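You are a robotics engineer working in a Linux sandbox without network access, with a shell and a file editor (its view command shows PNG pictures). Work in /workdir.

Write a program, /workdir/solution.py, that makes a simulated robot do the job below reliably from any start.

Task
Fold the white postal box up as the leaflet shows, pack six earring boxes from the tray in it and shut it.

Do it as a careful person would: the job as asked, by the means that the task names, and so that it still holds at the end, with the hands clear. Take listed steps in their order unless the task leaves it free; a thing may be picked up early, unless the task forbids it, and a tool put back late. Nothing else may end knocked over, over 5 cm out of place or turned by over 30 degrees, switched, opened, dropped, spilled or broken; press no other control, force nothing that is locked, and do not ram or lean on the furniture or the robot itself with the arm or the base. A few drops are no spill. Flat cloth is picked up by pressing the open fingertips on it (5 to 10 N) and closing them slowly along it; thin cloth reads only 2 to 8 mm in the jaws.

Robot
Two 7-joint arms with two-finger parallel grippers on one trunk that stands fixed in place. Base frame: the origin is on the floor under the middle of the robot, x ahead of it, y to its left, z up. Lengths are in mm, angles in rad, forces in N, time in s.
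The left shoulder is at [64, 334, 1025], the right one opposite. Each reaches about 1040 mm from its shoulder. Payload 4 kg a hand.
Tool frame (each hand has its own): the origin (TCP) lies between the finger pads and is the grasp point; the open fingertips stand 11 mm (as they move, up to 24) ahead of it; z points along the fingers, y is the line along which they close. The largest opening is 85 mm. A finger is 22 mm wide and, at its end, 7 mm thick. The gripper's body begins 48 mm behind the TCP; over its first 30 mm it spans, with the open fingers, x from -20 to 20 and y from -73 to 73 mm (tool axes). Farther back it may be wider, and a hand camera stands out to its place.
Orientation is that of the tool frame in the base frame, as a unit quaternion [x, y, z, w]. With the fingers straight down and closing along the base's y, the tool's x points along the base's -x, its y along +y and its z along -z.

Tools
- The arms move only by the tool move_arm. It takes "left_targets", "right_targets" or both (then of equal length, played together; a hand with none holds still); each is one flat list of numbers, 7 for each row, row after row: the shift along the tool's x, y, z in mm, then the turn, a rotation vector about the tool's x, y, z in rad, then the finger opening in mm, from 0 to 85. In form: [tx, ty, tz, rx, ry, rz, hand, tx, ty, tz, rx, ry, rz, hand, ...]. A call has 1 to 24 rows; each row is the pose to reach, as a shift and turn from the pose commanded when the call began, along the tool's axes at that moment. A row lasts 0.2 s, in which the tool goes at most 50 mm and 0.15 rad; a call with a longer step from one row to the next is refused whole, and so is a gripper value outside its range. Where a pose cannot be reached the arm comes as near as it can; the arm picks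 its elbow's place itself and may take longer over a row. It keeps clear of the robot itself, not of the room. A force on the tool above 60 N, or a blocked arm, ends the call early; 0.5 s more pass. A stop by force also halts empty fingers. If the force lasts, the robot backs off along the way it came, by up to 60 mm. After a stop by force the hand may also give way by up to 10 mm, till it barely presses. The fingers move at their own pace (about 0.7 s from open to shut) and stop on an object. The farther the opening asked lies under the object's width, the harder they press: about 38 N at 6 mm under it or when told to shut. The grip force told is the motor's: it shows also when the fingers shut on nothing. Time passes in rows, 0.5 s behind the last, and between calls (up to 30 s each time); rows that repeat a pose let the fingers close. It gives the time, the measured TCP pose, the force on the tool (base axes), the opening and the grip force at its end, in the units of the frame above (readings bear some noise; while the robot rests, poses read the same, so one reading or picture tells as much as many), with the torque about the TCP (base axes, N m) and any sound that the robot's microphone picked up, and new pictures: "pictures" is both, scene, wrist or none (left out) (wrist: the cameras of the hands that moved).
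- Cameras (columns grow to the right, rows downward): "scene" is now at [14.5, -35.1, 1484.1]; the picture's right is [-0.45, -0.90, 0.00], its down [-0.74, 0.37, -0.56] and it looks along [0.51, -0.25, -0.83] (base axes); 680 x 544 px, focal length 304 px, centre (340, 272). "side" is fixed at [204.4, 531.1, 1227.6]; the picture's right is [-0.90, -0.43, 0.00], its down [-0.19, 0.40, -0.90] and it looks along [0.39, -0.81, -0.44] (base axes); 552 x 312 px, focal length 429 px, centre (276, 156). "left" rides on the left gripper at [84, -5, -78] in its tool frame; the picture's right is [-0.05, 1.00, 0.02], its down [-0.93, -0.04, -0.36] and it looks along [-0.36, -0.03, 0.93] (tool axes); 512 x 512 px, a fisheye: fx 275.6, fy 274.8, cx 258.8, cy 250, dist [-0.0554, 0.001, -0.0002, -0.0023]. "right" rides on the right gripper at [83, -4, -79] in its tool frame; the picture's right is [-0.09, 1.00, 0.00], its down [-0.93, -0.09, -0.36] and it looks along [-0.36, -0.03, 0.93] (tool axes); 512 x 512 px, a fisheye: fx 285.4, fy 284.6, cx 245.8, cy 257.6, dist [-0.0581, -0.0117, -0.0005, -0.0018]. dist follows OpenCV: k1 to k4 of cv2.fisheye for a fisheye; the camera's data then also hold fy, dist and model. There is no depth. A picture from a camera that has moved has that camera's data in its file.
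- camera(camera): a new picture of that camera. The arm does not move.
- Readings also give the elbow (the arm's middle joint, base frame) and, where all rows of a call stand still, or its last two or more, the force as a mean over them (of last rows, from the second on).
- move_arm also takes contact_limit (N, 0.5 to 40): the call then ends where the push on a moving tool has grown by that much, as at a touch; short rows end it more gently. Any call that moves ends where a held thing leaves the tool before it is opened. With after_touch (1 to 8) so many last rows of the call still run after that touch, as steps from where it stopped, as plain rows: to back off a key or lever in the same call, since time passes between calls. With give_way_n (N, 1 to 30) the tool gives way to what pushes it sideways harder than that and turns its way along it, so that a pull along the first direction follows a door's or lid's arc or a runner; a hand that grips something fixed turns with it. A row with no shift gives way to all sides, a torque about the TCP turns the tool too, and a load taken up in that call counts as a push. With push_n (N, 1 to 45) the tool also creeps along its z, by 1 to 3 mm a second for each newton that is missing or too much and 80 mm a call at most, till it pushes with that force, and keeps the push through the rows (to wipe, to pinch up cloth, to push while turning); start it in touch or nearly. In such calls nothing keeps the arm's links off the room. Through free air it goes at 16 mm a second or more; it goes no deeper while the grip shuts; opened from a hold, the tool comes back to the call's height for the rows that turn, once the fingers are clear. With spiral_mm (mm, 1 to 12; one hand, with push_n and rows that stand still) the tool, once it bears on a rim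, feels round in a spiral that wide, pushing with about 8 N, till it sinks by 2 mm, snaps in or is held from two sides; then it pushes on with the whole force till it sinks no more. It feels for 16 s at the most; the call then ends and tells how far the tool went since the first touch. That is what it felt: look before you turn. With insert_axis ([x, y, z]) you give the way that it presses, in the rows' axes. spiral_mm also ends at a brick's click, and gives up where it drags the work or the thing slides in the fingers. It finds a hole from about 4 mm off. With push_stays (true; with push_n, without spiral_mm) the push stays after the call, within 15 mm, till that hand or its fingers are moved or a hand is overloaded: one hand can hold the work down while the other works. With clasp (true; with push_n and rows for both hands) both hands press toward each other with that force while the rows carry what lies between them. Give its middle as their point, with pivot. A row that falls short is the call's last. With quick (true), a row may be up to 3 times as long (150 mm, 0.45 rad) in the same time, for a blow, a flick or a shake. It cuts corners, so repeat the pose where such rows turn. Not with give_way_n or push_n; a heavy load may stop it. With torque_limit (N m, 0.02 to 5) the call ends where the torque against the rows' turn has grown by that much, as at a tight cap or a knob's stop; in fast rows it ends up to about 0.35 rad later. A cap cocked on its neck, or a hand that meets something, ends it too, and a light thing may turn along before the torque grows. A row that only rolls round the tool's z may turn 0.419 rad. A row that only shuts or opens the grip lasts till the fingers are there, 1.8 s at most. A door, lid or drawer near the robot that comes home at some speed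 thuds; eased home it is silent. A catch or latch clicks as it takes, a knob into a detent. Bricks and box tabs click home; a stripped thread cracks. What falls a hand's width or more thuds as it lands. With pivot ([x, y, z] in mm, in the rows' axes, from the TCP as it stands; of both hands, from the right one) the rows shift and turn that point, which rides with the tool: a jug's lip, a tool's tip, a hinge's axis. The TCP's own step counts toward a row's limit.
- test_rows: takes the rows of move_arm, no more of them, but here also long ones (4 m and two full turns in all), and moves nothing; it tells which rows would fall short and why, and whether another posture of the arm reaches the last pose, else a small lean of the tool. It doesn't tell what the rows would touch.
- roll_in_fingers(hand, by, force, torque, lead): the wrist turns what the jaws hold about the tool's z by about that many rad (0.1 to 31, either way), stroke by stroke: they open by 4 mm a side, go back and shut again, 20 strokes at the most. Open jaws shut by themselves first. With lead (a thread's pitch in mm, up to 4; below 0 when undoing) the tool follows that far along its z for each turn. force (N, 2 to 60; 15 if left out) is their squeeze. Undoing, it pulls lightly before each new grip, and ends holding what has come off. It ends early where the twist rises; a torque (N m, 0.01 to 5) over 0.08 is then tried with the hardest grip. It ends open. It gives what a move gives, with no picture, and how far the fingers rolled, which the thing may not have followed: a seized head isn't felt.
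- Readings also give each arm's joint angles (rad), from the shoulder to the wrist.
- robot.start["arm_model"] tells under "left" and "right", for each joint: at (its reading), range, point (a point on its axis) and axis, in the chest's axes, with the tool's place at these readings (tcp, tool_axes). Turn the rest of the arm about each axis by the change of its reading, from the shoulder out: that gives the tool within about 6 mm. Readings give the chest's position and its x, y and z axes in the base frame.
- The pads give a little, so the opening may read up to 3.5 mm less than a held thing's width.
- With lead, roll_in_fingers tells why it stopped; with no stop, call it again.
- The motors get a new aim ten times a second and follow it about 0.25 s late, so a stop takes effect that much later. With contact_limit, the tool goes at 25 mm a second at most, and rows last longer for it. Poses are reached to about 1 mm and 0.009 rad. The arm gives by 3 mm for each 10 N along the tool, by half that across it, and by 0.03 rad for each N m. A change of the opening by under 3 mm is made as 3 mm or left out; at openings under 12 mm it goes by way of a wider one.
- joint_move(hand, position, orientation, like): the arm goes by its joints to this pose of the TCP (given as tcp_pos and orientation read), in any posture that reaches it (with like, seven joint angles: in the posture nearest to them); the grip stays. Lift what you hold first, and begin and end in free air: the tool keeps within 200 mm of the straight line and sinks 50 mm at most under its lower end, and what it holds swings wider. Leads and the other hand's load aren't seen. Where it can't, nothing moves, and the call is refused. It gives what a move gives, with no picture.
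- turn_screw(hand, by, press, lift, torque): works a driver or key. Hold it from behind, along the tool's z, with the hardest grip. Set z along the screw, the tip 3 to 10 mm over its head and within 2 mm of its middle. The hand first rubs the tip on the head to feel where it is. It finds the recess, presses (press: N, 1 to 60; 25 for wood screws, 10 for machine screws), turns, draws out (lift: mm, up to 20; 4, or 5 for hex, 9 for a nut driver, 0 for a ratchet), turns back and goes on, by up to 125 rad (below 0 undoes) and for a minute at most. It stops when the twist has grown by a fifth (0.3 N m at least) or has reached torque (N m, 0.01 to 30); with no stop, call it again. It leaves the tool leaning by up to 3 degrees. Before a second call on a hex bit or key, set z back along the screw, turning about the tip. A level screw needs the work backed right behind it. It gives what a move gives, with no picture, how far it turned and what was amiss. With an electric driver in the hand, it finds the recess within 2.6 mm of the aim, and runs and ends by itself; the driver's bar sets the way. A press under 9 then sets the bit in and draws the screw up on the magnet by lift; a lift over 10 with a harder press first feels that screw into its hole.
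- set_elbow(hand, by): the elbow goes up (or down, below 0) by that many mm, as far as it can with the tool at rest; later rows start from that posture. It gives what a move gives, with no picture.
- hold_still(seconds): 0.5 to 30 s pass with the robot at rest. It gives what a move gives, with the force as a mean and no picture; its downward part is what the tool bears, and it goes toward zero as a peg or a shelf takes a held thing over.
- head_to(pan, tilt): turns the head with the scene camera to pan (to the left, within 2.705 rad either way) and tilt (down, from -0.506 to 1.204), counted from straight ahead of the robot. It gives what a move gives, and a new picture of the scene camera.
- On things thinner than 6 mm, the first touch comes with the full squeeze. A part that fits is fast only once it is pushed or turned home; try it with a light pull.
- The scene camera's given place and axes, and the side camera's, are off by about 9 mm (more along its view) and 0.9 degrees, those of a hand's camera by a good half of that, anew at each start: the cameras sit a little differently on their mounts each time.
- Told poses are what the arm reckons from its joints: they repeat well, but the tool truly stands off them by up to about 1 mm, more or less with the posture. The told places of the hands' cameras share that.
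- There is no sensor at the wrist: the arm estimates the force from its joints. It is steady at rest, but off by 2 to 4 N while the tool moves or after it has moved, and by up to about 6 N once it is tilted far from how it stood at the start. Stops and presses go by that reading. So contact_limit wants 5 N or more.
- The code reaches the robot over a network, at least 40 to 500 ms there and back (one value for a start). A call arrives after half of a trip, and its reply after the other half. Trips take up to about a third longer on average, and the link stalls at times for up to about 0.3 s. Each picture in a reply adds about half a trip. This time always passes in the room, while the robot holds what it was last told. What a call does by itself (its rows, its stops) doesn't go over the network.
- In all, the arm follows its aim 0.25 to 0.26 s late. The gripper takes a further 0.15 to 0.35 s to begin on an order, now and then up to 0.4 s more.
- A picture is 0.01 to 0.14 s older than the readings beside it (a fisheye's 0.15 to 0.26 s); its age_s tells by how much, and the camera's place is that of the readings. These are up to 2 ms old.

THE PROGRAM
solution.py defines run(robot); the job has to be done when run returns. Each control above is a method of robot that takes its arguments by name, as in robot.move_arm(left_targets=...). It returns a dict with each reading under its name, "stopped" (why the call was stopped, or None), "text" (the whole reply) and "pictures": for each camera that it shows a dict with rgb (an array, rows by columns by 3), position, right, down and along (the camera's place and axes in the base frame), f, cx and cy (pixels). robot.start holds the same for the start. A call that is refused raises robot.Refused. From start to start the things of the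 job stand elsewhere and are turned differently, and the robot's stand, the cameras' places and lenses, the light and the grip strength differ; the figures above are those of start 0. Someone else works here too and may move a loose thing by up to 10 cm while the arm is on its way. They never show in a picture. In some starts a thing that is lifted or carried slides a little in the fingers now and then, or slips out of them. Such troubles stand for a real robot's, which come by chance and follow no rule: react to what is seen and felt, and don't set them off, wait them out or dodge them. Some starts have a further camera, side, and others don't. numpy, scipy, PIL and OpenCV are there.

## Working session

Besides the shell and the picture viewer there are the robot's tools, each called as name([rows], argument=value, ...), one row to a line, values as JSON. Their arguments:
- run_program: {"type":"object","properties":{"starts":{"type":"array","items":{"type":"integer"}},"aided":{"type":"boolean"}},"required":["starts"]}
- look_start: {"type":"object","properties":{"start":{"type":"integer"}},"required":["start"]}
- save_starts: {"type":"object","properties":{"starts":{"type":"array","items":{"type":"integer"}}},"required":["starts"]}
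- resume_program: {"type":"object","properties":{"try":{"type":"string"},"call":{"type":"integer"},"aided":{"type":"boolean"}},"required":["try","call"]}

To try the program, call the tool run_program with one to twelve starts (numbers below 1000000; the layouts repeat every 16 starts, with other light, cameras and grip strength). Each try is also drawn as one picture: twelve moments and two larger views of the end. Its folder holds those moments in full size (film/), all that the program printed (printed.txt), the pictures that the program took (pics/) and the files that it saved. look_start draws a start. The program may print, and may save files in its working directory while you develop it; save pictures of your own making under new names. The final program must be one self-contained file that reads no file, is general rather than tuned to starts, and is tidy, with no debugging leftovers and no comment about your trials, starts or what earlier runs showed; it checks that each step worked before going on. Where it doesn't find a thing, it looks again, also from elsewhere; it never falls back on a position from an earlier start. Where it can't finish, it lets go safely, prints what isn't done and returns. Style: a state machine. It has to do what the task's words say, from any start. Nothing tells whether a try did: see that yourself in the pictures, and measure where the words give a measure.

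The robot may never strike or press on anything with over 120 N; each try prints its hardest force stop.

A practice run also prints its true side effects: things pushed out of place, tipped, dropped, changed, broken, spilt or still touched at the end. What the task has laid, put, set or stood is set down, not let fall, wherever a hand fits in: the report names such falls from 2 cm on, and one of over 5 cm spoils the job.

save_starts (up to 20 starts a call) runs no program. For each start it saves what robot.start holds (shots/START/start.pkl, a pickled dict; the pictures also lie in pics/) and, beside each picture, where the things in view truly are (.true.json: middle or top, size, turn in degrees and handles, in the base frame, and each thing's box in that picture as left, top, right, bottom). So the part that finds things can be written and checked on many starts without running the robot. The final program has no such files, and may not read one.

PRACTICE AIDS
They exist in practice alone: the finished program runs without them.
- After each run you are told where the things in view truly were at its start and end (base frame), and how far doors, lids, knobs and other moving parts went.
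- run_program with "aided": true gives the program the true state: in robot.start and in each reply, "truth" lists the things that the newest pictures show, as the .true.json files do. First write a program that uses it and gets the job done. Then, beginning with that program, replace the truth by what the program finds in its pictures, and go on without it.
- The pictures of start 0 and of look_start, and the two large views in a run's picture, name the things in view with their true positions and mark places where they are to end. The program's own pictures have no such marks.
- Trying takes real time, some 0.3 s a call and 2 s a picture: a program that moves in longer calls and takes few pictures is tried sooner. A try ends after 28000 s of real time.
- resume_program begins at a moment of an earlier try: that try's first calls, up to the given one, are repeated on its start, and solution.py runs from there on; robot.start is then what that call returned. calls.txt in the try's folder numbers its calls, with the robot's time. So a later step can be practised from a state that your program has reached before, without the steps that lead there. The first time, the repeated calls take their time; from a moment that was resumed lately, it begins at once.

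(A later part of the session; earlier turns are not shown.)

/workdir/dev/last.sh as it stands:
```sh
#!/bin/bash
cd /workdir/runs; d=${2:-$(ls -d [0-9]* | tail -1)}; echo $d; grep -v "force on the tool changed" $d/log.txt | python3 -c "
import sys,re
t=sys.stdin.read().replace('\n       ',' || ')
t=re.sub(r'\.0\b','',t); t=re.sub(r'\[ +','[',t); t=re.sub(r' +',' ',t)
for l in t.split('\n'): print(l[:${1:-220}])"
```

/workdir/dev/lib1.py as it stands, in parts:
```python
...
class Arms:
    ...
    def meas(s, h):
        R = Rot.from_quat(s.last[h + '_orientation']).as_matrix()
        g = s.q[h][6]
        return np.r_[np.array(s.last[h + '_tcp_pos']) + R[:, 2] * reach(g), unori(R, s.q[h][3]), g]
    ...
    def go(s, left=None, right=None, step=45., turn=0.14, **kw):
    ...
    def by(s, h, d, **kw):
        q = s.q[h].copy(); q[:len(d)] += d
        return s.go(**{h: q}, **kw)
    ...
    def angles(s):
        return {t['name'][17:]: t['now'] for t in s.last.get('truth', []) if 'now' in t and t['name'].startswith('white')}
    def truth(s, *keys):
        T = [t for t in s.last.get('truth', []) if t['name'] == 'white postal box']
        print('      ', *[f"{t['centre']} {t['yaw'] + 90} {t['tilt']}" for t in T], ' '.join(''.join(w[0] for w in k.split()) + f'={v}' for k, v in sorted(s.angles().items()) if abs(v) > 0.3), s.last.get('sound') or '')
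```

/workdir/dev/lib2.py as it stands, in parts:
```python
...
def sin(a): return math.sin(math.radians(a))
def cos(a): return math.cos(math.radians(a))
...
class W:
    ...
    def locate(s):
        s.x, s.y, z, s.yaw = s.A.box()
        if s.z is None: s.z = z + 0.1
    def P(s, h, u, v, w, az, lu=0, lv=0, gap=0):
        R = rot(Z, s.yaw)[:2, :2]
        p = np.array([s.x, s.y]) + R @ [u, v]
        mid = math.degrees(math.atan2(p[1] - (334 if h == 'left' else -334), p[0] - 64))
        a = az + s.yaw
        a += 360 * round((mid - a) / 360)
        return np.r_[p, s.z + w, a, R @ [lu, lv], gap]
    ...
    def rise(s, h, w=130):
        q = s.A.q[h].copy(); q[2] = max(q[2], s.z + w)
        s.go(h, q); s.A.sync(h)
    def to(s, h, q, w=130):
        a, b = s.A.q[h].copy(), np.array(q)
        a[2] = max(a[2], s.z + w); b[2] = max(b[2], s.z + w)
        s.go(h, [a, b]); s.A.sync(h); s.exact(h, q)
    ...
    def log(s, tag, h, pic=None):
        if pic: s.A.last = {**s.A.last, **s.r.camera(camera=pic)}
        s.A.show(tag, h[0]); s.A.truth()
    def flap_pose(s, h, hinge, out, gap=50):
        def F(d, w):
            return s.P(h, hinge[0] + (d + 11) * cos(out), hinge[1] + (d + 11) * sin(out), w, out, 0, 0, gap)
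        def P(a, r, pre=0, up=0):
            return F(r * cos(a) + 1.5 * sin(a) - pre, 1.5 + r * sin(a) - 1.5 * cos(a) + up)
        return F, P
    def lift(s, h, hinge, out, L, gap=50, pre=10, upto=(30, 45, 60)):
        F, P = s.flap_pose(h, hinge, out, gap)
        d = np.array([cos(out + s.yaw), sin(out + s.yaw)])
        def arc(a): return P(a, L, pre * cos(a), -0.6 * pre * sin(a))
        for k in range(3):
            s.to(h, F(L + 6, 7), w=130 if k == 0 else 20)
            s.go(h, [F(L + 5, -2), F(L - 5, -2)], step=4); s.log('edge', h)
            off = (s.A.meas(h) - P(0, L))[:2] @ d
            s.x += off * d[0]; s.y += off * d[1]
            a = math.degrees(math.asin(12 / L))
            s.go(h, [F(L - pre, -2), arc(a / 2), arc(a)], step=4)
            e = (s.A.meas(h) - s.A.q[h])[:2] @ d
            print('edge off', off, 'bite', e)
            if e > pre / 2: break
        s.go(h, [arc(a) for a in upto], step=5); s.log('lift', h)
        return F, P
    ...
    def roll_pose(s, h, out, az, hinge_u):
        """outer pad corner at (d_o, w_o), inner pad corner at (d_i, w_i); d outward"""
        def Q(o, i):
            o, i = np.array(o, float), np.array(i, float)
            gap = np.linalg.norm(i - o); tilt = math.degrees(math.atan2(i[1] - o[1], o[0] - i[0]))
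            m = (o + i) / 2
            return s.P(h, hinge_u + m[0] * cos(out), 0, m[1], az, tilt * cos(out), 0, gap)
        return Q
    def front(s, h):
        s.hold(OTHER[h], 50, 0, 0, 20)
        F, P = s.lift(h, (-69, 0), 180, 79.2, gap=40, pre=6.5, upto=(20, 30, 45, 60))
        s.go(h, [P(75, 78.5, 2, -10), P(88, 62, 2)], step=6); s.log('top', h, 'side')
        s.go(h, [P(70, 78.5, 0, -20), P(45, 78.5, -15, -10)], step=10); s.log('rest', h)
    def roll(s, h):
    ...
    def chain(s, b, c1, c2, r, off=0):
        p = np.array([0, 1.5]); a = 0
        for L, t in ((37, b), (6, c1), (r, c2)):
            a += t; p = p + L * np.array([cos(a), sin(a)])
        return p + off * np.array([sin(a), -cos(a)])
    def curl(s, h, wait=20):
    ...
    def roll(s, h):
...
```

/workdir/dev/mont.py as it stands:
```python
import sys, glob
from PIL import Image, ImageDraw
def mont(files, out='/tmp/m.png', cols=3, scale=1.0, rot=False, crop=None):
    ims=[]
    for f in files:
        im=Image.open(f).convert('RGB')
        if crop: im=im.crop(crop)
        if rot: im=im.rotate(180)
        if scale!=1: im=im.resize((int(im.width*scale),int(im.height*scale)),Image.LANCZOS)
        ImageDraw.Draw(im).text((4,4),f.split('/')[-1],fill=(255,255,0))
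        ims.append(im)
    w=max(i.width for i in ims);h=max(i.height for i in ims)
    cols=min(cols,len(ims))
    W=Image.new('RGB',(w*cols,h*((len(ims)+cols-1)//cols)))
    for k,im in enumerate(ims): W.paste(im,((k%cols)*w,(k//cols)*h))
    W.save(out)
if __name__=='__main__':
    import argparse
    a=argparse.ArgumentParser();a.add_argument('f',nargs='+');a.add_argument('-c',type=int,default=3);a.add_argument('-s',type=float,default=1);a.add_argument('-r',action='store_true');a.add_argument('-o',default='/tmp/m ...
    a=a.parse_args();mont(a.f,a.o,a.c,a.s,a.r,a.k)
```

```bash
cd /workdir; dev/last.sh 200 | grep -v "hold t" | sed 's/ lbe=[-0-9.]*//; s/ rbe=[-0-9.]*//'
```

```text
025_start1
[4] ear top t=157.5 | r [353.2 -69.3 751. ] e=[1.4 -0.1 -0.1] f=[0.1 1.1 0.1] g=0 || [400, 1, 739] 0 0 lfe=-30.2 ls=89.8 rfe=158.6 rs=87.7 
[5] ear rest t=171.9 | r [308.2 -75.9 751.5] e=[1.1 -0.3 0.4] f=[0.5 0.4 0.6] g=0 || [400, 0, 739] 0 0 lfe=-30.2 ls=89.8 rfe=93.4 rs=85.8 
[10] nudge t=178.3 | r [400.5 -102.1 766.3] e=[0.5 -1.5 -0.4] f=[-1.4 -2.9 1.6] g=0 || [400, 0, 739] 0 0 lfe=-30.2 ls=89.8 rfe=93.3 rs=93.3 
[11] nudged t=179.2 | r [400. -117.7 764.1] e=[0. -0.2 -0.3] f=[0.1 -0.2 0.6] g=0 || [400, 0, 739] 0 0 lfe=-30.2 ls=89.8 rfe=93.3 rs=92 
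[16] t=186.2 | l [400.7 230.9 938.5] e=[0. 0. 0.] f=[0.9 -0.2 -1.3] g=0 || [400, 0, 739] 0 0 lfe=-30.2 ls=89.8 rs=92 
[25] ear top t=204.6 | l [351.9 69.3 751.8] e=[0.2 -0.9 0.7] f=[0. -1.9 -1.7] g=0 || [400, 1, 739] 0 0 lfe=155.2 ls=85.4 rfe=93.3 rs=92 
[26] ear rest t=219.1 | l [307.6 76.1 751.7] e=[0.5 -0.5 0.6] f=[0.1 -1.4 0.4] g=0 || [400, 1, 739] 0 0 lfe=92.1 ls=85 rfe=93.3 rs=92 
[31] nudge t=225.5 | l [400.2 103. 767. ] e=[0.2 1.4 0.3] f=[0.6 4.1 1.3] g=0 || [400, 1, 739] 0 0 lfe=92.1 ls=92.5 rfe=93.3 rs=92 
[32] nudged t=226.5 | l [399.9 117.5 764.4] e=[-0.1 -1. -0. ] f=[0.3 -0.5 -1.5] g=0 || [400, 1, 739] 0 0 lfe=92.1 ls=91.8 rfe=93.3 rs=92 
[37] t=233.7 | l [399.4 229.7 936.5] e=[0. 0. 0.] f=[-0.9 -1.2 -1.3] g=0 || [400, 1, 739] 0 0 ls=91.8 rs=92 
[42] pinched t=243.6 | l [400.8 92.8 749.8] e=[0.8 0.3 0.7] f=[-0.5 -0.5 -1. ] g=2.9 || [400, 2, 739] 0 0 lfe=92.1 ls=89.9 rfe=93.3 
[43] carried t=249.2 | l [328.4 -100.8 750.4] e=[-0.1 -0.8 1.3] f=[-0.4 -0.4 -0.9] g=2.9 || [420, -101, 739] 90 0 lfe=92 ls=90.1 rfe=93 
[45] let go t=252 | l [328.1 -99.7 807.8] e=[0. 0. 0.] f=[0.4 -1.1 -1.2] g=40 || [420, -100, 739] 90 0 lfe=92 ls=90.1 rfe=93 
[49] t=257.5 | l [420.4 129.8 937.7] e=[-0.1 -0.7 0.1] f=[-0.6 -0.8 -0.1] g=40 || [420, -100, 739] 90 0 
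[58] edge t=272.9 | r [419.9 -259.4 736.9] e=[-0.1 -5.2 1.8] f=[0.8 -9.8 5.6] g=40 || [420, -100, 739] 90 0 ls=90.1 rs=92 
edge off 0.1960291831344421 bite 6.2760106251977845
[60] lift t=278.2 | r [419.1 -217.1 803.7] e=[-0.9 0.7 0.6] f=[0.8 0.3 0.4] g=40 || [420, -100, 739] 90 0 fw=5.1 iw=-0.8 ls=90.1 rs=92 wt=-1.3 
[61] top t=280.4 | r [419.6 -181.4 800.8] e=[-0.4 0.5 0.2] f=[0.7 -0.7 1.2] g=40 || [420, -101, 739] 90 0 fw=5.1 iw=-0.8 lfe=92 rfe=93 wt=-1.3 
[62] rest t=283.1 | r [419.4 -251.9 783.3] e=[-0.6 -0.1 0.2] f=[0.4 0.2 0.7] g=40 || [421, -101, 739] 90 0 fw=5.1 iw=-0.8 ls=90.1 rs=92 wt=-1.3 
[66] straddle t=291.1 | r [419.7 -202.1 771.7] e=[-0.3 1.2 -0.6] f=[0.6 1.3 0.9] g=30.1 || [421, -101, 739] 90 0 fw=5.1 iw=-0.8 lfe=92 rfe=93 wt=-1.3 
[68] pinch t=294.5 | r [420.4 -202.5 771.9] e=[0.4 0.8 -0.4] f=[0.4 1. 1. ] g=0 || [421, -101, 739] 90 0 fw=5.1 iw=-0.8 lfe=92 rfe=93 wt=-1.3 
[69] curled t=299.9 | r [420.4 -207.6 754.8] e=[0.4 0.7 0.1] f=[3. -0.5 1. ] g=0 || [421, -101, 739] 90 0 fw=5.1 iw=-0.8 lfe=92 rfe=93 wt=-1.3 
[69] held t=311 | r [420.1 -207.8 754.7] e=[0.1 0.5 -0. ] f=[3.2 -0.4 1.3] g=0 || [421, -101, 739] 90 0 fw=5.1 iw=-0.8 lfe=92 rfe=93 wt=-1.3 
[70] eased t=313.3 | r [420.2 -202.6 768.4] e=[0.2 1. -0.6] f=[1. -0.9 0.9] g=0 || [421, -101, 739] 90 0 fw=5.1 iw=-0.8 lfe=92 rfe=93 wt=-1.3 
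[72] off t=316.7 | r [420.1 -200.7 818.9] e=[0. 0. 0.] f=[2.2 -0.7 0.3] g=24.8 || [421, -101, 739] 90 0 fw=5.1 iw=-0.8 ls=90.1 rs=92 wt=-1.3 
[74] pre t=320.1 | r [420.2 -237.3 779.8] e=[0.2 0. -0.2] f=[2.1 -0.5 2.7] g=32.8 || [421, -102, 739] 90 0 fw=5.1 iw=-0.8 ls=90.1 rs=91.9 wt=-1.3 
[76] roll t=324.4 | r [419.6 -190.6 786.6] e=[-0.4 -0.2 -0.6] f=[1.3 0.7 1.6] g=32.8 || [421, -102, 739] 90 0 fw=5.2 iw=-0.8 lfe=92 rfe=93 wt=-1.3 
[78] roll t=327.6 | r [420.1 -169.1 779.7] e=[0.1 -0.4 -0.5] f=[1.1 -0.1 2. ] g=32.8 || [421, -102, 739] 90 0 fw=5.2 iw=-0.8 lfe=92 rfe=93 wt=-1.3 
[80] roll t=330.4 | r [420.4 -160.2 772.2] e=[0.4 0.2 -0.5] f=[0.3 0.4 1.8] g=32.8 || [421, -102, 739] 90 0 fw=5.2 iw=-0.8 lfe=92 rfe=93 wt=-1.3 
[82] roll t=334.1 | r [420.6 -159.3 761.7] e=[0.6 -0.1 -0.4] f=[1.3 -0.1 1. ] g=24.8 || [421, -102, 739] 89 0 fw=5.2 iw=-0.8 lfe=92 rfe=93 wt=-1.2 
[84] roll t=337.4 | r [420. -162.1 756.5] e=[-0. -0.3 -0.4] f=[0. -0.1 0. ] g=18.7 || [421, -102, 739] 89 0 fw=5.2 iw=-0.8 lfe=92 rfe=93 wt=-1.2 
[86] roll t=340.5 | r [420.3 -163.9 753.5] e=[0.3 0.4 -0.2] f=[-0.2 -1.2 -0.5] g=14 || [421, -102, 739] 89 0 fw=5.2 iw=-0.8 lfe=92 rfe=93 wt=-1.2 
[88] roll t=343.5 | r [419.9 -166.8 750.7] e=[-0.1 -0.3 -0.9] f=[0.3 -0.7 0.5] g=10.1 || [421, -102, 739] 89 0 fw=5.2 iw=-0.8 lfe=92 rfe=93 wt=-1.2 
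[89] shut t=346 | r [420.5 -166.9 751.2] e=[0.5 -0.4 -0.4] f=[0.2 -0.9 0.3] g=0 || [421, -102, 739] 89 0 fw=5.2 iw=-0.8 lfe=92 rfe=93 wt=-1.2 
[90] open t=348.7 | r [420. -166.9 751.1] e=[0. -0.4 -0.5] f=[-0.1 -0.8 0.1] g=30.1 || [421, -102, 739] 89 0 fw=5.2 iw=-0.8 lfe=92 rfe=93 wt=-1.2 
[91] up t=350.2 | r [420.2 -166.7 827.5] e=[0. 0. 0.] f=[0.3 -0.2 -0.3] g=30.1 || [421, -102, 739] 89 0 fw=5.2 lfe=92 ls=90.1 rfe=93 rs=91.9 || [421, -102, 739] 89 0 fw=5.2 lbe=-30
```

```bash
cd /workdir/dev; grep -n "257.5" ../runs/025_start1/calls.txt; python - <<'E'
s=open('lib2.py').read()
a=s.index("        for k in range(3):\n            s.to(h, F(L + 6, 7)")
b=s.index("        return F, P\n    def side")
s=s[:a]+"""        s.to(h, F(L + 6, 7))
        s.go(h, [F(L + 5, -2), F(L - 5, -2)], step=4); s.log('edge', h)
        off = (s.A.meas(h) - P(0, L))[:2] @ d
        s.x += off * d[0]; s.y += off * d[1]
        s.go(h, [F(L - pre, -2)] * 2 + [arc(a) for a in (7, 14, 21, 28)] + [P(28, L, -8), P(20, L, -12), F(L + 6, 7)], step=10); s.log('first', h)
        def arc(a): return P(a, L, np.interp(a, [10, 25], [pre, 0.7 * pre]) * cos(a), -4 * sin(a))
        s.go(h, [F(L + 5, -1), F(L - pre, -1), F(L - pre, -1)] + [arc(a) for a in (10, 20, 30, 45, 60)], step=6); s.log('lift', h)
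"""+s[b:]
open('lib2.py','w').write(s)
E
cat > e7.py <<'E'
def run(robot):
    w = W(robot); A = w.A
    w.locate()
    w.front('right')
    assert A.angles()['front wall'] > 30
    w.curl('right', 10)
    w.roll('right')
    A.by('right', [0, 0, 0], pictures='both'); A.truth()
E
cat lib1.py lib2.py e7.py > ../solution.py
```

```text
99:99 257.5 s move_arm
```

resume_program(try="025_start1", call=99, aided=true)

```text
start 1: the program ran to its end; ended at 356 s after 61 calls; force stops 0; side effects: post box is still touched; picture: runs/026_start1/film.png
truly, at the start (base frame, mm): white postal box middle [412.0, -138.0, 739.0], turned -90.0 degrees; earring box middle [409.0, -324.0, 749.0], turned -1.0 degrees; white postal box inside top [414.0, -138.0, 740.0], turned -90.0 degrees; earring box middle [477.0, -338.0, 749.0], turned 33.0 degrees; earring box middle [410.0, -404.0, 749.0], turned 84.0 degrees; earring box middle [473.0, -401.0, 749.0], turned -71.0 degrees; earring box middle [570.0, -402.0, 749.0], turned -66.0 degrees; earring box middle [556.0, -318.0, 749.0], turned 87.0 degrees; white postal box left side middle [412.0, -28.0, 739.0], turned to 0.0 degrees (shut 90.0, open 0.0); white postal box left front ear middle [323.0, -29.0, 739.0], turned to 0.0 degrees (shut 90.0, open 0.0); white postal box left back ear middle [499.0, -28.0, 739.0], turned to 0.0 degrees (shut 90.0, open 0.0); white postal box front wall middle [325.0, -139.0, 739.0], turned to -0.0 degrees (shut 90.0, open 0.0); white postal box wall top middle [303.0, -139.0, 739.0], turned to -0.0 degrees (shut 90.0, open 0.0); white postal box inner wall middle [281.0, -139.0, 739.0], turned to 0.0 degrees (shut 90.0, open 0.0); white postal box back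 wall middle [500.0, -138.0, 739.0], turned to -0.0 degrees (shut 90.0, open 0.0); white postal box left lid wing middle [585.0, -37.0, 739.0], turned to 0.0 degrees (shut 90.0, open 0.0)
truly, at the end (base frame, mm): white postal box middle [421.0, -102.0, 739.0], turned -1.0 degrees; earring box middle [409.0, -324.0, 749.0], turned -1.0 degrees; white postal box inside top [421.0, -100.0, 740.0], turned -1.0 degrees; earring box middle [477.0, -338.0, 749.0], turned 33.0 degrees; earring box middle [410.0, -404.0, 749.0], turned 84.0 degrees; earring box middle [473.0, -401.0, 749.0], turned -71.0 degrees; earring box middle [570.0, -402.0, 749.0], turned -66.0 degrees; earring box middle [556.0, -318.0, 749.0], turned 87.0 degrees; white postal box back wall middle [422.0, -14.0, 739.0], turned to 0.1 degrees (shut 90.0, open 0.0); white postal box inner wall middle [420.0, -182.0, 785.0], turned to 81.3 degrees (shut 90.0, open 0.0); white postal box wall top middle [420.0, -195.0, 771.0], turned to 9.5 degrees (shut 90.0, open 0.0); white postal box front wall middle [420.0, -182.0, 754.0], turned to 52.6 degrees (shut 90.0, open 0.0); white postal box right back ear middle [524.0, -19.0, 757.0], turned to -32.5 degrees (shut 90.0, open 0.0); white postal box right side middle [512.0, -103.0, 757.0], turned to 91.9 degrees (shut 90.0, open 0.0); white postal box left back ear middle [320.0, -17.0, 757.0], turned to -30.2 degrees (shut 90.0, open 0.0); white postal box left side middle [330.0, -101.0, 757.0], turned to 90.6 degrees (shut 90.0, open 0.0)
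truly, parts that move: white postal box left side turns from 90 (shut) to 0 (open) degrees: 0 at the start, 0 to 92.5 on the way, 90.6 at the end; white postal box left front ear turns from 90 (shut) to 0 (open) degrees: 0 at the start, -30.2 to 155.2 on the way, 89.4 at the end; white postal box left back ear turns from 90 (shut) to 0 (open) degrees: 0 at the start, -30.2 to 0 on the way, -30.2 at the end; white postal box front wall turns from 90 (shut) to 0 (open) degrees: -0 at the start, -0 to 90.9 on the way, 52.6 at the end; white postal box wall top turns from 90 (shut) to 0 (open) degrees: -0 at the start, -0.2 to 23.7 on the way, 9.5 at the end; white postal box inner wall turns from 90 (shut) to 0 (open) degrees: 0 at the start, 0 to 140.2 on the way, 81.3 at the end; white postal box back wall turns from 90 (shut) to 0 (open) degrees: -0 at the start, -0 to 0.3 on the way, 0.1 at the end; white postal box left lid wing turns from 90 (shut) to 0 (open) degrees: 0 at the start, 0 to 0 on the way, 0 at the end
```

```bash
cd /workdir; dev/last.sh 200 | grep -v "hold t" | sed 's/ lbe=[-0-9.]*//; s/ rbe=[-0-9.]*//'
```

```text
026_start1
[9] edge t=272.1 | r [419.9 -259.3 737.1] e=[-0.1 -5.1 2. ] f=[2. -9.2 3.5] g=40 || [420, -101, 739] 90 0 ls=90.1 rs=92 
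[10] first t=275.7 | r [419.2 -266.1 744.3] e=[-0.8 -0.9 0.2] f=[0.5 -0.1 1.5] g=40 || [420, -101, 739] 90 0 fw=0.5 ls=90.1 rs=92 
[11] lift t=280.8 | r [420.3 -220.8 803.7] e=[0.3 -2.1 0.7] f=[1.6 -3.1 2. ] g=40 || [421, -101, 739] 90 0 fw=50.6 iw=9 ls=90.1 rs=92 wt=10.3 
[12] top t=283.1 | r [419.6 -182.3 802.4] e=[-0.4 -0.6 1.8] f=[1.1 -2.1 2.1] g=40 || [421, -101, 739] 90 0 fw=85.7 iw=5.3 lfe=92 rfe=93 rs=92 wt=6.5 
[13] rest t=286.6 | r [420. -251.3 783.1] e=[0. 0.3 0. ] f=[-0.4 -0.5 1.2] g=40 || [421, -101, 739] 90 0 fw=42 iw=1.4 ls=90.1 rs=91.9 wt=1.4 
[17] straddle t=293.8 | r [419.9 -202.5 772. ] e=[-0.1 0.7 -0.3] f=[0.6 0.1 1. ] g=30.8 || [421, -101, 739] 90 0 fw=42 iw=1.4 lfe=92 rfe=93 rs=91.9 wt=1.4 
[19] pinch t=297.3 | r [421.2 -203. 771.9] e=[1.2 0.2 -0.5] f=[1.4 -0.5 1.1] g=2.9 || [421, -101, 739] 90 0 fw=45.3 iw=1.3 lfe=92 rfe=93 rs=91.9 wt=1.4 
[20] curled t=302.8 | r [421.5 -209.6 758. ] e=[1.5 -1.4 3.3] f=[2.3 -2.9 6.6] g=2.9 || [421, -101, 739] 90 0 fw=19.9 iw=85 lfe=92 rfe=93 rs=91.9 wt=11 
[20] held t=313.9 | r [421.5 -209.7 757.8] e=[1.5 -1.5 3.1] f=[2.7 -3. 5.6] g=2.9 || [421, -101, 739] 89 0 fw=19.9 iw=86.8 lfe=92 rfe=93 rs=91.9 wt=9.4 
[21] eased t=316.2 | r [421.2 -204.3 769.9] e=[1.2 -0.8 0.9] f=[3.6 -4.5 4. ] g=2.9 || [421, -101, 739] 89 0 fw=38.9 iw=52.2 lfe=92 rfe=93 rs=91.9 wt=1.9 
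[23] off t=320.3 | r [421.2 -200.7 818.5] e=[0. 0. 0.] f=[1. -1.3 2.2] g=24.8 || [421, -101, 739] 89 0 fw=38.9 iw=50.2 ls=90.1 rs=91.9 wt=1.4 
[26] pre t=324.8 | r [420.3 -237.8 779.8] e=[0.3 -0.6 -0.2] f=[1. 1.7 0.3] g=32 || [421, -101, 739] 89 0 fw=38.9 iw=50.2 ls=90.1 rs=91.9 wt=1.4 
[28] roll t=329 | r [421.1 -190.7 787.9] e=[1.1 -0.5 0.7] f=[2. -1.3 1.5] g=32 || [421, -102, 739] 89 0 fw=67.6 iw=59.3 lfe=92 rfe=93 rs=91.9 wt=3.1 
[30] roll t=332.2 | r [421. -169.5 780.9] e=[1. -0.9 0.7] f=[3.3 -2.2 3.1] g=32 || [421, -102, 739] 89 0 fw=85.6 iw=70.4 lfe=92 rfe=93 rs=91.9 wt=5.9 
[32] roll t=335 | r [421. -161.1 774.2] e=[1. -0.9 1.5] f=[2.4 -3. 4.9] g=32 || [421, -102, 739] 89 0 fw=90.8 iw=81.1 lfe=92.1 rfe=93 rs=91.9 wt=9 
[34] roll t=338.1 | r [420.9 -159. 764.2] e=[0.9 0. 2.1] f=[0.6 -2.3 5.7] g=26.5 || [421, -102, 739] 89 0 fw=90.8 iw=110.2 lfe=92.1 rfe=93 rs=91.9 wt=10.8 
[36] roll t=341.4 | r [420.9 -162.1 758.8] e=[0.9 -0.4 1.9] f=[0.5 -1.9 6.4] g=19.6 || [421, -102, 739] 89 0 fw=90.6 iw=134.9 lfe=90 rfe=90.3 rs=91.9 wt=8.4 
[38] roll t=344.5 | r [420.7 -163.6 756.5] e=[0.7 0.6 2.8] f=[0.5 0.7 7.4] g=17.3 || [421, -102, 739] 89 0 fw=90.7 iw=140.2 lfe=90.1 rfe=90.1 rs=91.9 wt=10.9 
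[40] roll t=347.6 | r [420.9 -164.2 756.1] e=[0.9 2.2 4.5] f=[-0.2 0.9 12.5] g=16 || [421, -102, 739] 89 0 fw=90.8 iw=138 lfe=90.1 rfe=90.1 rs=91.9 wt=17.2 
[41] shut t=349.7 | r [421. -164.8 756.4] e=[1. 1.6 4.8] f=[0.1 0.4 12.5] g=14.8 || [421, -102, 739] 89 0 fw=90.9 iw=135.8 lfe=90.2 rfe=90.2 rs=91.9 wt=23.7 
[42] open t=352.6 | r [421.2 -165.4 753. ] e=[1.2 1. 1.4] f=[1.6 0.6 4.4] g=30.4 || [421, -102, 739] 89 0 fw=88.5 iw=130.8 lfe=89.4 rfe=89.8 rs=91.9 wt=16.4 
[43] up t=354.1 | r [420.8 -166.7 826.9] e=[0. 0. 0.] f=[-0.2 0.1 0.8] g=30.1 || [421, -102, 739] 89 0 fw=52.6 iw=81.3 ls=90.6 rs=91.9 wt=9.5 || [421, -102, 739] 89 0 fw=52.6 iw=81
```

```bash
cd /workdir/dev; grep -n "286.6" ../runs/026_start1/calls.txt; cat >> lib2.py <<'E'
    def roll(s, h):
        Q = s.roll_pose(h, 180, -90 if h == 'right' else 90, -69)
        def R(b, c1, c2, tilt, r=27, press=0, gap=None):
            i = s.chain(b, c1, c2, r, 1.5 - press)
            if 180 - b - c1 - c2 > tilt: i = i + 7 * np.array([cos(tilt), -sin(tilt)])
            gap = gap or (2.5 - i[0]) / cos(tilt)
            return Q((i[0] + gap * cos(tilt), i[1] - gap * sin(tilt)), i)
        s.to(h, R(42, 1, 1, 30, 36, press=-14, gap=38), w=90); s.log('pre', h, 'right')
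        for q in (R(60, 6, 4, 30, 30, gap=38), R(78, 10, 6, 30, gap=38), R(91, 14, 8, 30, gap=38), R(91, 40, 10, 30, press=2, gap=38), R(91, 65, 10, 25, press=2, gap=38),
                  R(91, 90, 12, 20, press=2), R(91, 91, 35, 15, press=2), R(91, 91, 60, 8, 25, press=2), R(91, 91, 75, 4, 24, press=2), R(90, 90, 90, 0, 24)):
            s.go(h, q, step=5); s.go(h, [q] * 2); s.log(f'roll', h, 'right')
        q[6] = 0
        s.go(h, [q] * 5); s.log('shut', h, 'right')
        q[6] = 30
        s.go(h, [q] * 5); s.log('open', h, 'right')
        s.rise(h, 90); s.log('up', h, 'right')
E
cat > e7.py <<'E'
def run(robot):
    w = W(robot); A = w.A
    w.locate()
    w.roll('right')
E
cat lib1.py lib2.py e7.py > ../solution.py
```

```text
113:113 286.6 s move_arm
```

resume_program(try="026_start1", call=113, aided=true)

```text
start 1: the program ran to its end; ended at 332 s after 40 calls; force stops 0; side effects: post box is still touched; picture: runs/027_start1/film.png
truly, at the start (base frame, mm): white postal box middle [412.0, -138.0, 739.0], turned -90.0 degrees; earring box middle [409.0, -324.0, 749.0], turned -1.0 degrees; white postal box inside top [414.0, -138.0, 740.0], turned -90.0 degrees; earring box middle [477.0, -338.0, 749.0], turned 33.0 degrees; earring box middle [410.0, -404.0, 749.0], turned 84.0 degrees; earring box middle [473.0, -401.0, 749.0], turned -71.0 degrees; earring box middle [570.0, -402.0, 749.0], turned -66.0 degrees; earring box middle [556.0, -318.0, 749.0], turned 87.0 degrees; white postal box left side middle [412.0, -28.0, 739.0], turned to 0.0 degrees (shut 90.0, open 0.0); white postal box left front ear middle [323.0, -29.0, 739.0], turned to 0.0 degrees (shut 90.0, open 0.0); white postal box left back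 ear middle [499.0, -28.0, 739.0], turned to 0.0 degrees (shut 90.0, open 0.0); white postal box front wall middle [325.0, -139.0, 739.0], turned to -0.0 degrees (shut 90.0, open 0.0); white postal box wall top middle [303.0, -139.0, 739.0], turned to -0.0 degrees (shut 90.0, open 0.0); white postal box inner wall middle [281.0, -139.0, 739.0], turned to 0.0 degrees (shut 90.0, open 0.0); white postal box back wall middle [500.0, -138.0, 739.0], turned to -0.0 degrees (shut 90.0, open 0.0); white postal box left lid wing middle [585.0, -37.0, 739.0], turned to 0.0 degrees (shut 90.0, open 0.0)
truly, at the end (base frame, mm): white postal box middle [421.0, -102.0, 739.0], turned -1.0 degrees; earring box middle [409.0, -324.0, 749.0], turned -1.0 degrees; white postal box inside top [421.0, -100.0, 740.0], turned -1.0 degrees; earring box middle [477.0, -338.0, 749.0], turned 33.0 degrees; earring box middle [410.0, -404.0, 749.0], turned 84.0 degrees; earring box middle [473.0, -401.0, 749.0], turned -71.0 degrees; earring box middle [570.0, -402.0, 749.0], turned -66.0 degrees; earring box middle [556.0, -318.0, 749.0], turned 87.0 degrees; white postal box back wall middle [422.0, -14.0, 739.0], turned to 0.0 degrees (shut 90.0, open 0.0); white postal box inner wall middle [420.0, -177.0, 785.0], turned to 33.0 degrees (shut 90.0, open 0.0); white postal box wall top middle [420.0, -192.0, 771.0], turned to 57.5 degrees (shut 90.0, open 0.0); white postal box front wall middle [420.0, -182.0, 754.0], turned to 52.7 degrees (shut 90.0, open 0.0); white postal box right back ear middle [524.0, -19.0, 757.0], turned to -32.5 degrees (shut 90.0, open 0.0); white postal box right side middle [512.0, -103.0, 757.0], turned to 92.0 degrees (shut 90.0, open 0.0); white postal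 box left back ear middle [320.0, -17.0, 757.0], turned to -30.2 degrees (shut 90.0, open 0.0); white postal box left side middle [330.0, -101.0, 757.0], turned to 91.8 degrees (shut 90.0, open 0.0)
truly, parts that move: white postal box left side turns from 90 (shut) to 0 (open) degrees: 0 at the start, 0 to 91.8 on the way, 91.8 at the end; white postal box left front ear turns from 90 (shut) to 0 (open) degrees: 0 at the start, 0 to 100.6 on the way, 89.4 at the end; white postal box left back ear turns from 90 (shut) to 0 (open) degrees: 0 at the start, -30.2 to 0 on the way, -30.2 at the end; white postal box front wall turns from 90 (shut) to 0 (open) degrees: -0 at the start, -0 to 91.3 on the way, 52.7 at the end; white postal box wall top turns from 90 (shut) to 0 (open) degrees: -0 at the start, -0.2 to 99 on the way, 57.5 at the end; white postal box inner wall turns from 90 (shut) to 0 (open) degrees: 0 at the start, 0 to 60 on the way, 33 at the end; white postal box back wall turns from 90 (shut) to 0 (open) degrees: -0 at the start, -0 to -0 on the way, 0 at the end; white postal box left lid wing turns from 90 (shut) to 0 (open) degrees: 0 at the start, 0 to 0 on the way, 0 at the end
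```

```bash
cd /workdir; dev/last.sh 200 | grep -v "hold t" | sed 's/ lbe=[-0-9.]*//; s/ rbe=[-0-9.]*//'
```

```text
027_start1
[3] pre t=292.6 | r [421.2 -261. 768.9] e=[0.2 0.1 0.5] f=[0.9 1.5 1.2] g=36.7 || [421, -101, 739] 90 0 fw=42 iw=1.4 ls=90.1 rs=91.9 wt=1.4 
[5] roll t=296.6 | r [421. -225.8 791.5] e=[0. -0.7 0.7] f=[2.5 -0.7 -0.2] g=36.7 || [421, -101, 739] 90 0 fw=62.4 iw=1.4 ls=90.1 rs=91.9 wt=1.9 
[7] roll t=300.1 | r [421.8 -200.8 797.7] e=[0.8 -0.8 2.9] f=[0.6 -1.1 6.3] g=37.6 || [421, -101, 739] 90 0 fw=80 iw=4 lfe=92 rfe=93 rs=91.9 wt=5 
[9] roll t=303.1 | r [422.1 -182.4 795. ] e=[1.1 -1.3 1.2] f=[1.6 -2.1 3.4] g=36.7 || [421, -101, 739] 90 0 fw=90.8 iw=7.6 lfe=92 rfe=93 rs=91.9 wt=9.8 
[11] roll t=306.3 | r [422.3 -167.8 785.8] e=[1.3 -1.2 2.1] f=[2. -2.4 4.9] g=37.3 || [421, -101, 739] 90 0 fw=91.3 iw=12.3 lfe=100.6 rfe=100.7 rs=91.6 wt=36 
[13] roll t=309.3 | r [422.3 -155.5 778.4] e=[1.3 -0.8 2.4] f=[2.2 -2.3 4.4] g=38 || [421, -101, 739] 90 0 fw=91.2 iw=11.4 lfe=100.6 rfe=100.7 rs=91.6 wt=60 
[15] roll t=312.3 | r [422.2 -155.3 765.2] e=[1.2 -0.5 2.7] f=[1.2 -2. 5.2] g=38 || [421, -101, 739] 90 0 fw=91.2 iw=10.7 lfe=100.5 rfe=100.7 rs=91.6 wt=89.5 
[17] roll t=315.1 | r [422.5 -156.7 758.3] e=[1.5 0.6 3.7] f=[1.6 -0.5 7.3] g=31.7 || [421, -101, 739] 90 0 fw=91 iw=21.9 lfe=97 rfe=97 rs=92.1 wt=96.6 
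[19] roll t=318.2 | r [422.9 -160.3 753.8] e=[1.9 2. 2.2] f=[2.4 1.2 4.7] g=23.2 || [421, -101, 739] 89 0 fw=90.5 iw=43.8 lfe=92.8 rfe=92.8 rs=92.1 wt=99 
[21] roll t=321.7 | r [422.5 -163.2 753.9] e=[1.5 2.3 2.5] f=[2.5 1.6 3.5] g=18.7 || [421, -102, 739] 89 0 fw=88.8 iw=55.9 lfe=90.1 rfe=90.4 rs=92.1 wt=98.7 
[23] roll t=324.6 | r [422.7 -164. 754.3] e=[1.7 3.5 2.7] f=[1.2 3.5 4.5] g=18 || [421, -102, 739] 89 0 fw=88.2 iw=59 lfe=89.5 rfe=89.4 rs=92 wt=97.2 
[24] shut t=326.7 | r [422.7 -164.2 754.6] e=[1.7 3.3 3. ] f=[1.4 3.4 5.3] g=18 || [421, -102, 739] 89 0 fw=88.2 iw=60 lfe=89.4 rfe=89.4 rs=92 wt=96.5 
[25] open t=329.6 | r [421.2 -165.8 752.5] e=[0.2 1.7 0.9] f=[0.8 3. 3.2] g=30.4 || [421, -102, 739] 89 0 fw=87.9 iw=52 lfe=89.4 rfe=89.4 rs=92 wt=96.7 
[26] up t=331.1 | r [421.1 -167.4 827.3] e=[0. 0. 0.] f=[1. -0.3 1.7] g=29.5 || [421, -102, 739] 89 0 fw=52.7 iw=33 ls=91.8 rs=92 wt=57.5 
```

```bash
cd /workdir; ls runs/027_start1/pics/*.png | tail -8; python dev/mont.py -r -c 3 -s 1.6 -k 130 120 430 420 $(ls runs/027_start1/pics/*right.png | tail -7 | head -6); tail -12 runs/027_start1/calls.txt
```

```text
runs/027_start1/pics/169_right.png
runs/027_start1/pics/172_right.png
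runs/027_start1/pics/176_right.png
runs/027_start1/pics/179_right.png
runs/027_start1/pics/182_right.png
runs/027_start1/pics/184_right.png
runs/027_start1/pics/186_right.png
runs/027_start1/pics/188_right.png
142 320.5 s move_arm
143 321.7 s move_arm
144 321.9 s camera
145 323.5 s move_arm
146 324.6 s move_arm
147 324.8 s camera
148 326.7 s move_arm
149 326.9 s camera
150 329.6 s move_arm
151 329.9 s camera
152 331.1 s move_arm
153 331.3 s camera
```

View /tmp/m.png

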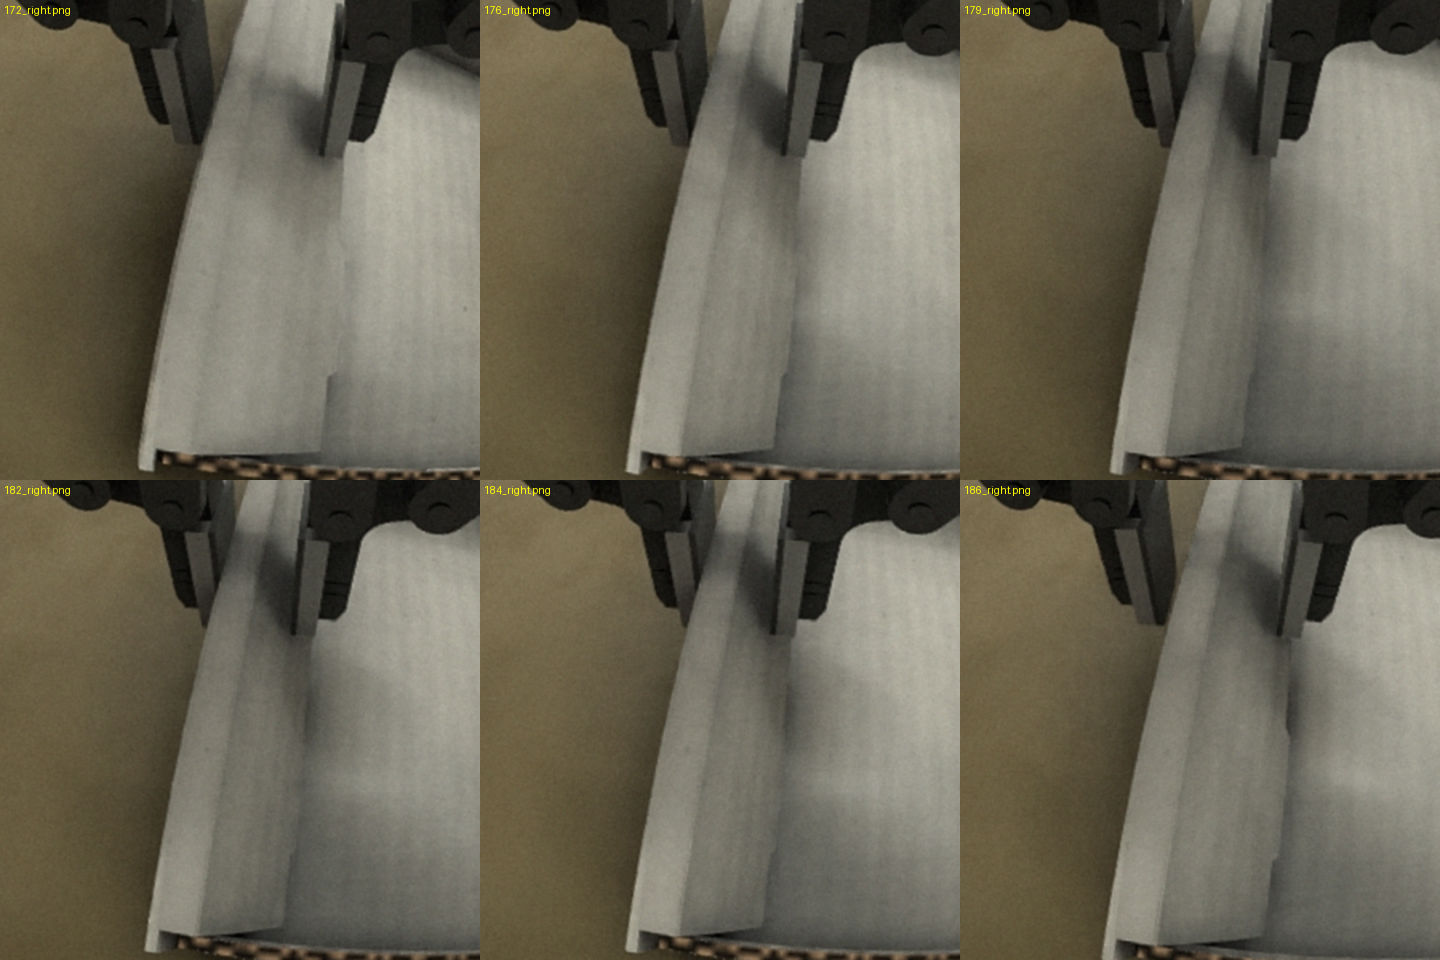

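```bash
cd /workdir/dev; python - <<'E'
s=open('lib2.py').read()
s=s.replace("R(91, 91, 60, 8, 25, press=2), R(91, 91, 75, 4, 24, press=2), R(90, 90, 90, 0, 24)):","R(91, 95, 50, 5, 30, press=1), Q((2.5, 3), (-24.5, 3)), Q((2, 3), (-17, 3)), Q((2, 3), (-12, 3)), Q((1.5, 3), (-7.5, 3))):")
open('lib2.py','w').write(s)
E
cat lib1.py lib2.py e7.py > ../solution.py
```

```text
(no output)
```

resume_program(try="026_start1", call=113, aided=true)

```text
start 1: the program ran to its end; ended at 337 s after 46 calls; force stops 0; side effects: post box is still touched; picture: runs/028_start1/film.png
truly, at the start (base frame, mm): white postal box middle [412.0, -138.0, 739.0], turned -90.0 degrees; earring box middle [409.0, -324.0, 749.0], turned -1.0 degrees; white postal box inside top [414.0, -138.0, 740.0], turned -90.0 degrees; earring box middle [477.0, -338.0, 749.0], turned 33.0 degrees; earring box middle [410.0, -404.0, 749.0], turned 84.0 degrees; earring box middle [473.0, -401.0, 749.0], turned -71.0 degrees; earring box middle [570.0, -402.0, 749.0], turned -66.0 degrees; earring box middle [556.0, -318.0, 749.0], turned 87.0 degrees; white postal box left side middle [412.0, -28.0, 739.0], turned to 0.0 degrees (shut 90.0, open 0.0); white postal box left front ear middle [323.0, -29.0, 739.0], turned to 0.0 degrees (shut 90.0, open 0.0); white postal box left back ear middle [499.0, -28.0, 739.0], turned to 0.0 degrees (shut 90.0, open 0.0); white postal box front wall middle [325.0, -139.0, 739.0], turned to -0.0 degrees (shut 90.0, open 0.0); white postal box wall top middle [303.0, -139.0, 739.0], turned to -0.0 degrees (shut 90.0, open 0.0); white postal box inner wall middle [281.0, -139.0, 739.0], turned to 0.0 degrees (shut 90.0, open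 0.0); white postal box back wall middle [500.0, -138.0, 739.0], turned to -0.0 degrees (shut 90.0, open 0.0); white postal box left lid wing middle [585.0, -37.0, 739.0], turned to 0.0 degrees (shut 90.0, open 0.0)
truly, at the end (base frame, mm): white postal box middle [421.0, -102.0, 739.0], turned -1.0 degrees; earring box middle [409.0, -324.0, 749.0], turned -1.0 degrees; white postal box inside top [421.0, -100.0, 740.0], turned -1.0 degrees; earring box middle [477.0, -338.0, 749.0], turned 33.0 degrees; earring box middle [410.0, -404.0, 749.0], turned 84.0 degrees; earring box middle [473.0, -401.0, 749.0], turned -71.0 degrees; earring box middle [570.0, -402.0, 749.0], turned -66.0 degrees; earring box middle [556.0, -318.0, 749.0], turned 87.0 degrees; white postal box back wall middle [422.0, -14.0, 739.0], turned to 0.0 degrees (shut 90.0, open 0.0); white postal box wall top middle [420.0, -168.0, 776.0], turned to 78.7 degrees (shut 90.0, open 0.0); white postal box inner wall middle [420.0, -164.0, 759.0], turned to 100.0 degrees (shut 90.0, open 0.0); white postal box front wall middle [420.0, -171.0, 757.0], turned to 89.3 degrees (shut 90.0, open 0.0); white postal box right back ear middle [524.0, -19.0, 757.0], turned to -32.5 degrees (shut 90.0, open 0.0); white postal box right side middle [512.0, -103.0, 757.0], turned to 91.9 degrees (shut 90.0, open 0.0); white postal box left back ear middle [320.0, -17.0, 757.0], turned to -30.2 degrees (shut 90.0, open 0.0); white postal box left side middle [330.0, -101.0, 757.0], turned to 91.7 degrees (shut 90.0, open 0.0)
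truly, parts that move: white postal box left side turns from 90 (shut) to 0 (open) degrees: 0 at the start, 0 to 91.7 on the way, 91.7 at the end; white postal box left front ear turns from 90 (shut) to 0 (open) degrees: 0 at the start, 0 to 100.6 on the way, 89.5 at the end; white postal box left back ear turns from 90 (shut) to 0 (open) degrees: 0 at the start, -30.2 to 0 on the way, -30.2 at the end; white postal box front wall turns from 90 (shut) to 0 (open) degrees: -0 at the start, -0 to 91.3 on the way, 89.3 at the end; white postal box wall top turns from 90 (shut) to 0 (open) degrees: -0 at the start, -0 to 99.1 on the way, 78.7 at the end; white postal box inner wall turns from 90 (shut) to 0 (open) degrees: 0 at the start, 0 to 108.3 on the way, 100 at the end; white postal box back wall turns from 90 (shut) to 0 (open) degrees: -0 at the start, -0 to -0 on the way, 0 at the end; white postal box left lid wing turns from 90 (shut) to 0 (open) degrees: 0 at the start, 0 to 0 on the way, 0 at the end
```

```bash
cd /workdir; dev/last.sh 200 | grep -v "hold t" | sed 's/ lbe=[-0-9.]*//; s/ rbe=[-0-9.]*//' | tail -14
```

```text
[9] roll t=303.1 | r [422.1 -182.4 795. ] e=[1.1 -1.3 1.2] f=[1.6 -2.1 3.4] g=36.7 || [421, -101, 739] 90 0 fw=90.8 iw=7.6 lfe=92 rfe=93 rs=91.9 wt=9.8 
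[11] roll t=306.3 | r [422.3 -167.8 785.8] e=[1.3 -1.2 2.1] f=[2. -2.4 4.9] g=37.3 || [421, -101, 739] 90 0 fw=91.3 iw=12.3 lfe=100.6 rfe=100.7 rs=91.6 wt=36 
[13] roll t=309.3 | r [422.3 -155.5 778.4] e=[1.3 -0.8 2.4] f=[2.2 -2.3 4.4] g=38 || [421, -101, 739] 90 0 fw=91.2 iw=11.4 lfe=100.6 rfe=100.7 rs=91.6 wt=60 
[15] roll t=312.3 | r [422.3 -154.9 764.9] e=[1.3 -0.1 2.4] f=[1.5 -1.8 5.9] g=38 || [421, -101, 739] 90 0 fw=91.2 iw=11.1 lfe=100.4 rfe=100.7 rs=91.6 wt=89.8 
[17] roll t=315.1 | r [422.4 -156.8 758.4] e=[1.4 0.5 3.8] f=[2.1 -0.8 7.6] g=31.7 || [421, -101, 739] 90 0 fw=91 iw=23.3 lfe=97.4 rfe=97.4 rs=92.1 wt=95.5 
[19] roll t=318 | r [422.1 -158.5 752.5] e=[1.1 0.9 3.3] f=[2.1 0.2 6.7] g=26.8 || [421, -101, 739] 90 0 fw=90.8 iw=39.1 lfe=94 rfe=94 rs=92.1 wt=99.1 
[21] roll t=320.8 | r [422.4 -158.7 743.4] e=[1.4 0.3 3.3] f=[1.4 0.3 5.1] g=27.2 || [421, -101, 739] 89 0 fw=90.8 iw=50.5 lfe=93.1 rfe=93.1 rs=92.1 wt=98.9 
[23] roll t=323.7 | r [422.3 -161.2 742.2] e=[1.3 1.3 2.1] f=[2.2 1.3 3.4] g=23.6 || [421, -102, 739] 89 0 fw=88.2 iw=61.8 lfe=90.1 rfe=90.1 rs=91.9 wt=95.1 
[25] roll t=326.7 | r [422.3 -162.9 742.4] e=[1.3 2.1 2.3] f=[2.4 2.7 5. ] g=20 || [421, -102, 739] 89 0 fw=88.5 iw=78.3 lfe=89.9 rfe=89.9 rs=91.9 wt=84.2 
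[27] roll t=329.6 | r [422.4 -165. 742.5] e=[1.4 2. 2.4] f=[2.7 2.8 5.6] g=15.7 || [421, -102, 739] 89 0 fw=88.6 iw=95.1 lfe=89.5 rfe=89.5 rs=91.9 wt=74.6 
[28] shut t=331.9 | r [422.4 -167.9 742.9] e=[1.4 -0.9 2.8] f=[2.8 -1.5 6.1] g=9.5 || [421, -102, 739] 89 0 fw=89.9 iw=108.1 lfe=89.5 rfe=89.5 rs=91.9 wt=72.1 
[29] open t=334.9 | r [421. -167.2 740. ] e=[-0. -0.2 -0.1] f=[2.2 0. 0.1] g=30.4 || [421, -102, 739] 89 0 fw=89.3 iw=100.6 lfe=89.5 rfe=89.5 rs=91.9 wt=78.1 
[30] up t=336.6 | r [420.9 -167.1 827.1] e=[0. 0. 0.] f=[-0.2 -1.5 -1.6] g=30.4 || [421, -102, 739] 89 0 fw=89.3 iw=100.1 ls=91.7 rs=91.9 wt=78.6 
```

```bash
cd /workdir/dev; ls ../pics | head; cat > e7.py <<'E'
def run(robot):
    w = W(robot); A = w.A
    w.locate(); h = 'right'
    A.q['left'][6] = 0
    w.rise('left', 150)
    w.to(h, w.P(h, -64, 0, 48, -90), w=80)
    for z in (40, 37, 34, 31, 28):
        w.go(h, w.P(h, -64, 0, z, -90)); w.log('press', h, 'right')
    w.rise(h, 80); w.log('up', h, 'right')
    A.go(left=[520, 60, 960, 0, 0, 0, 85])
    A.go(left=[540, -100, 900, 0, -55, 0, 85], right=[420, -330, 950, A.q[h][3], 0, 0, 40]); A.go(left=[A.q['left']] * 2, pictures='both')
E
cat lib1.py lib2.py e7.py > ../solution.py; tail -2 ../runs/028_start1/calls.txt
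```

```text
158 336.6 s move_arm
159 336.8 s camera
```

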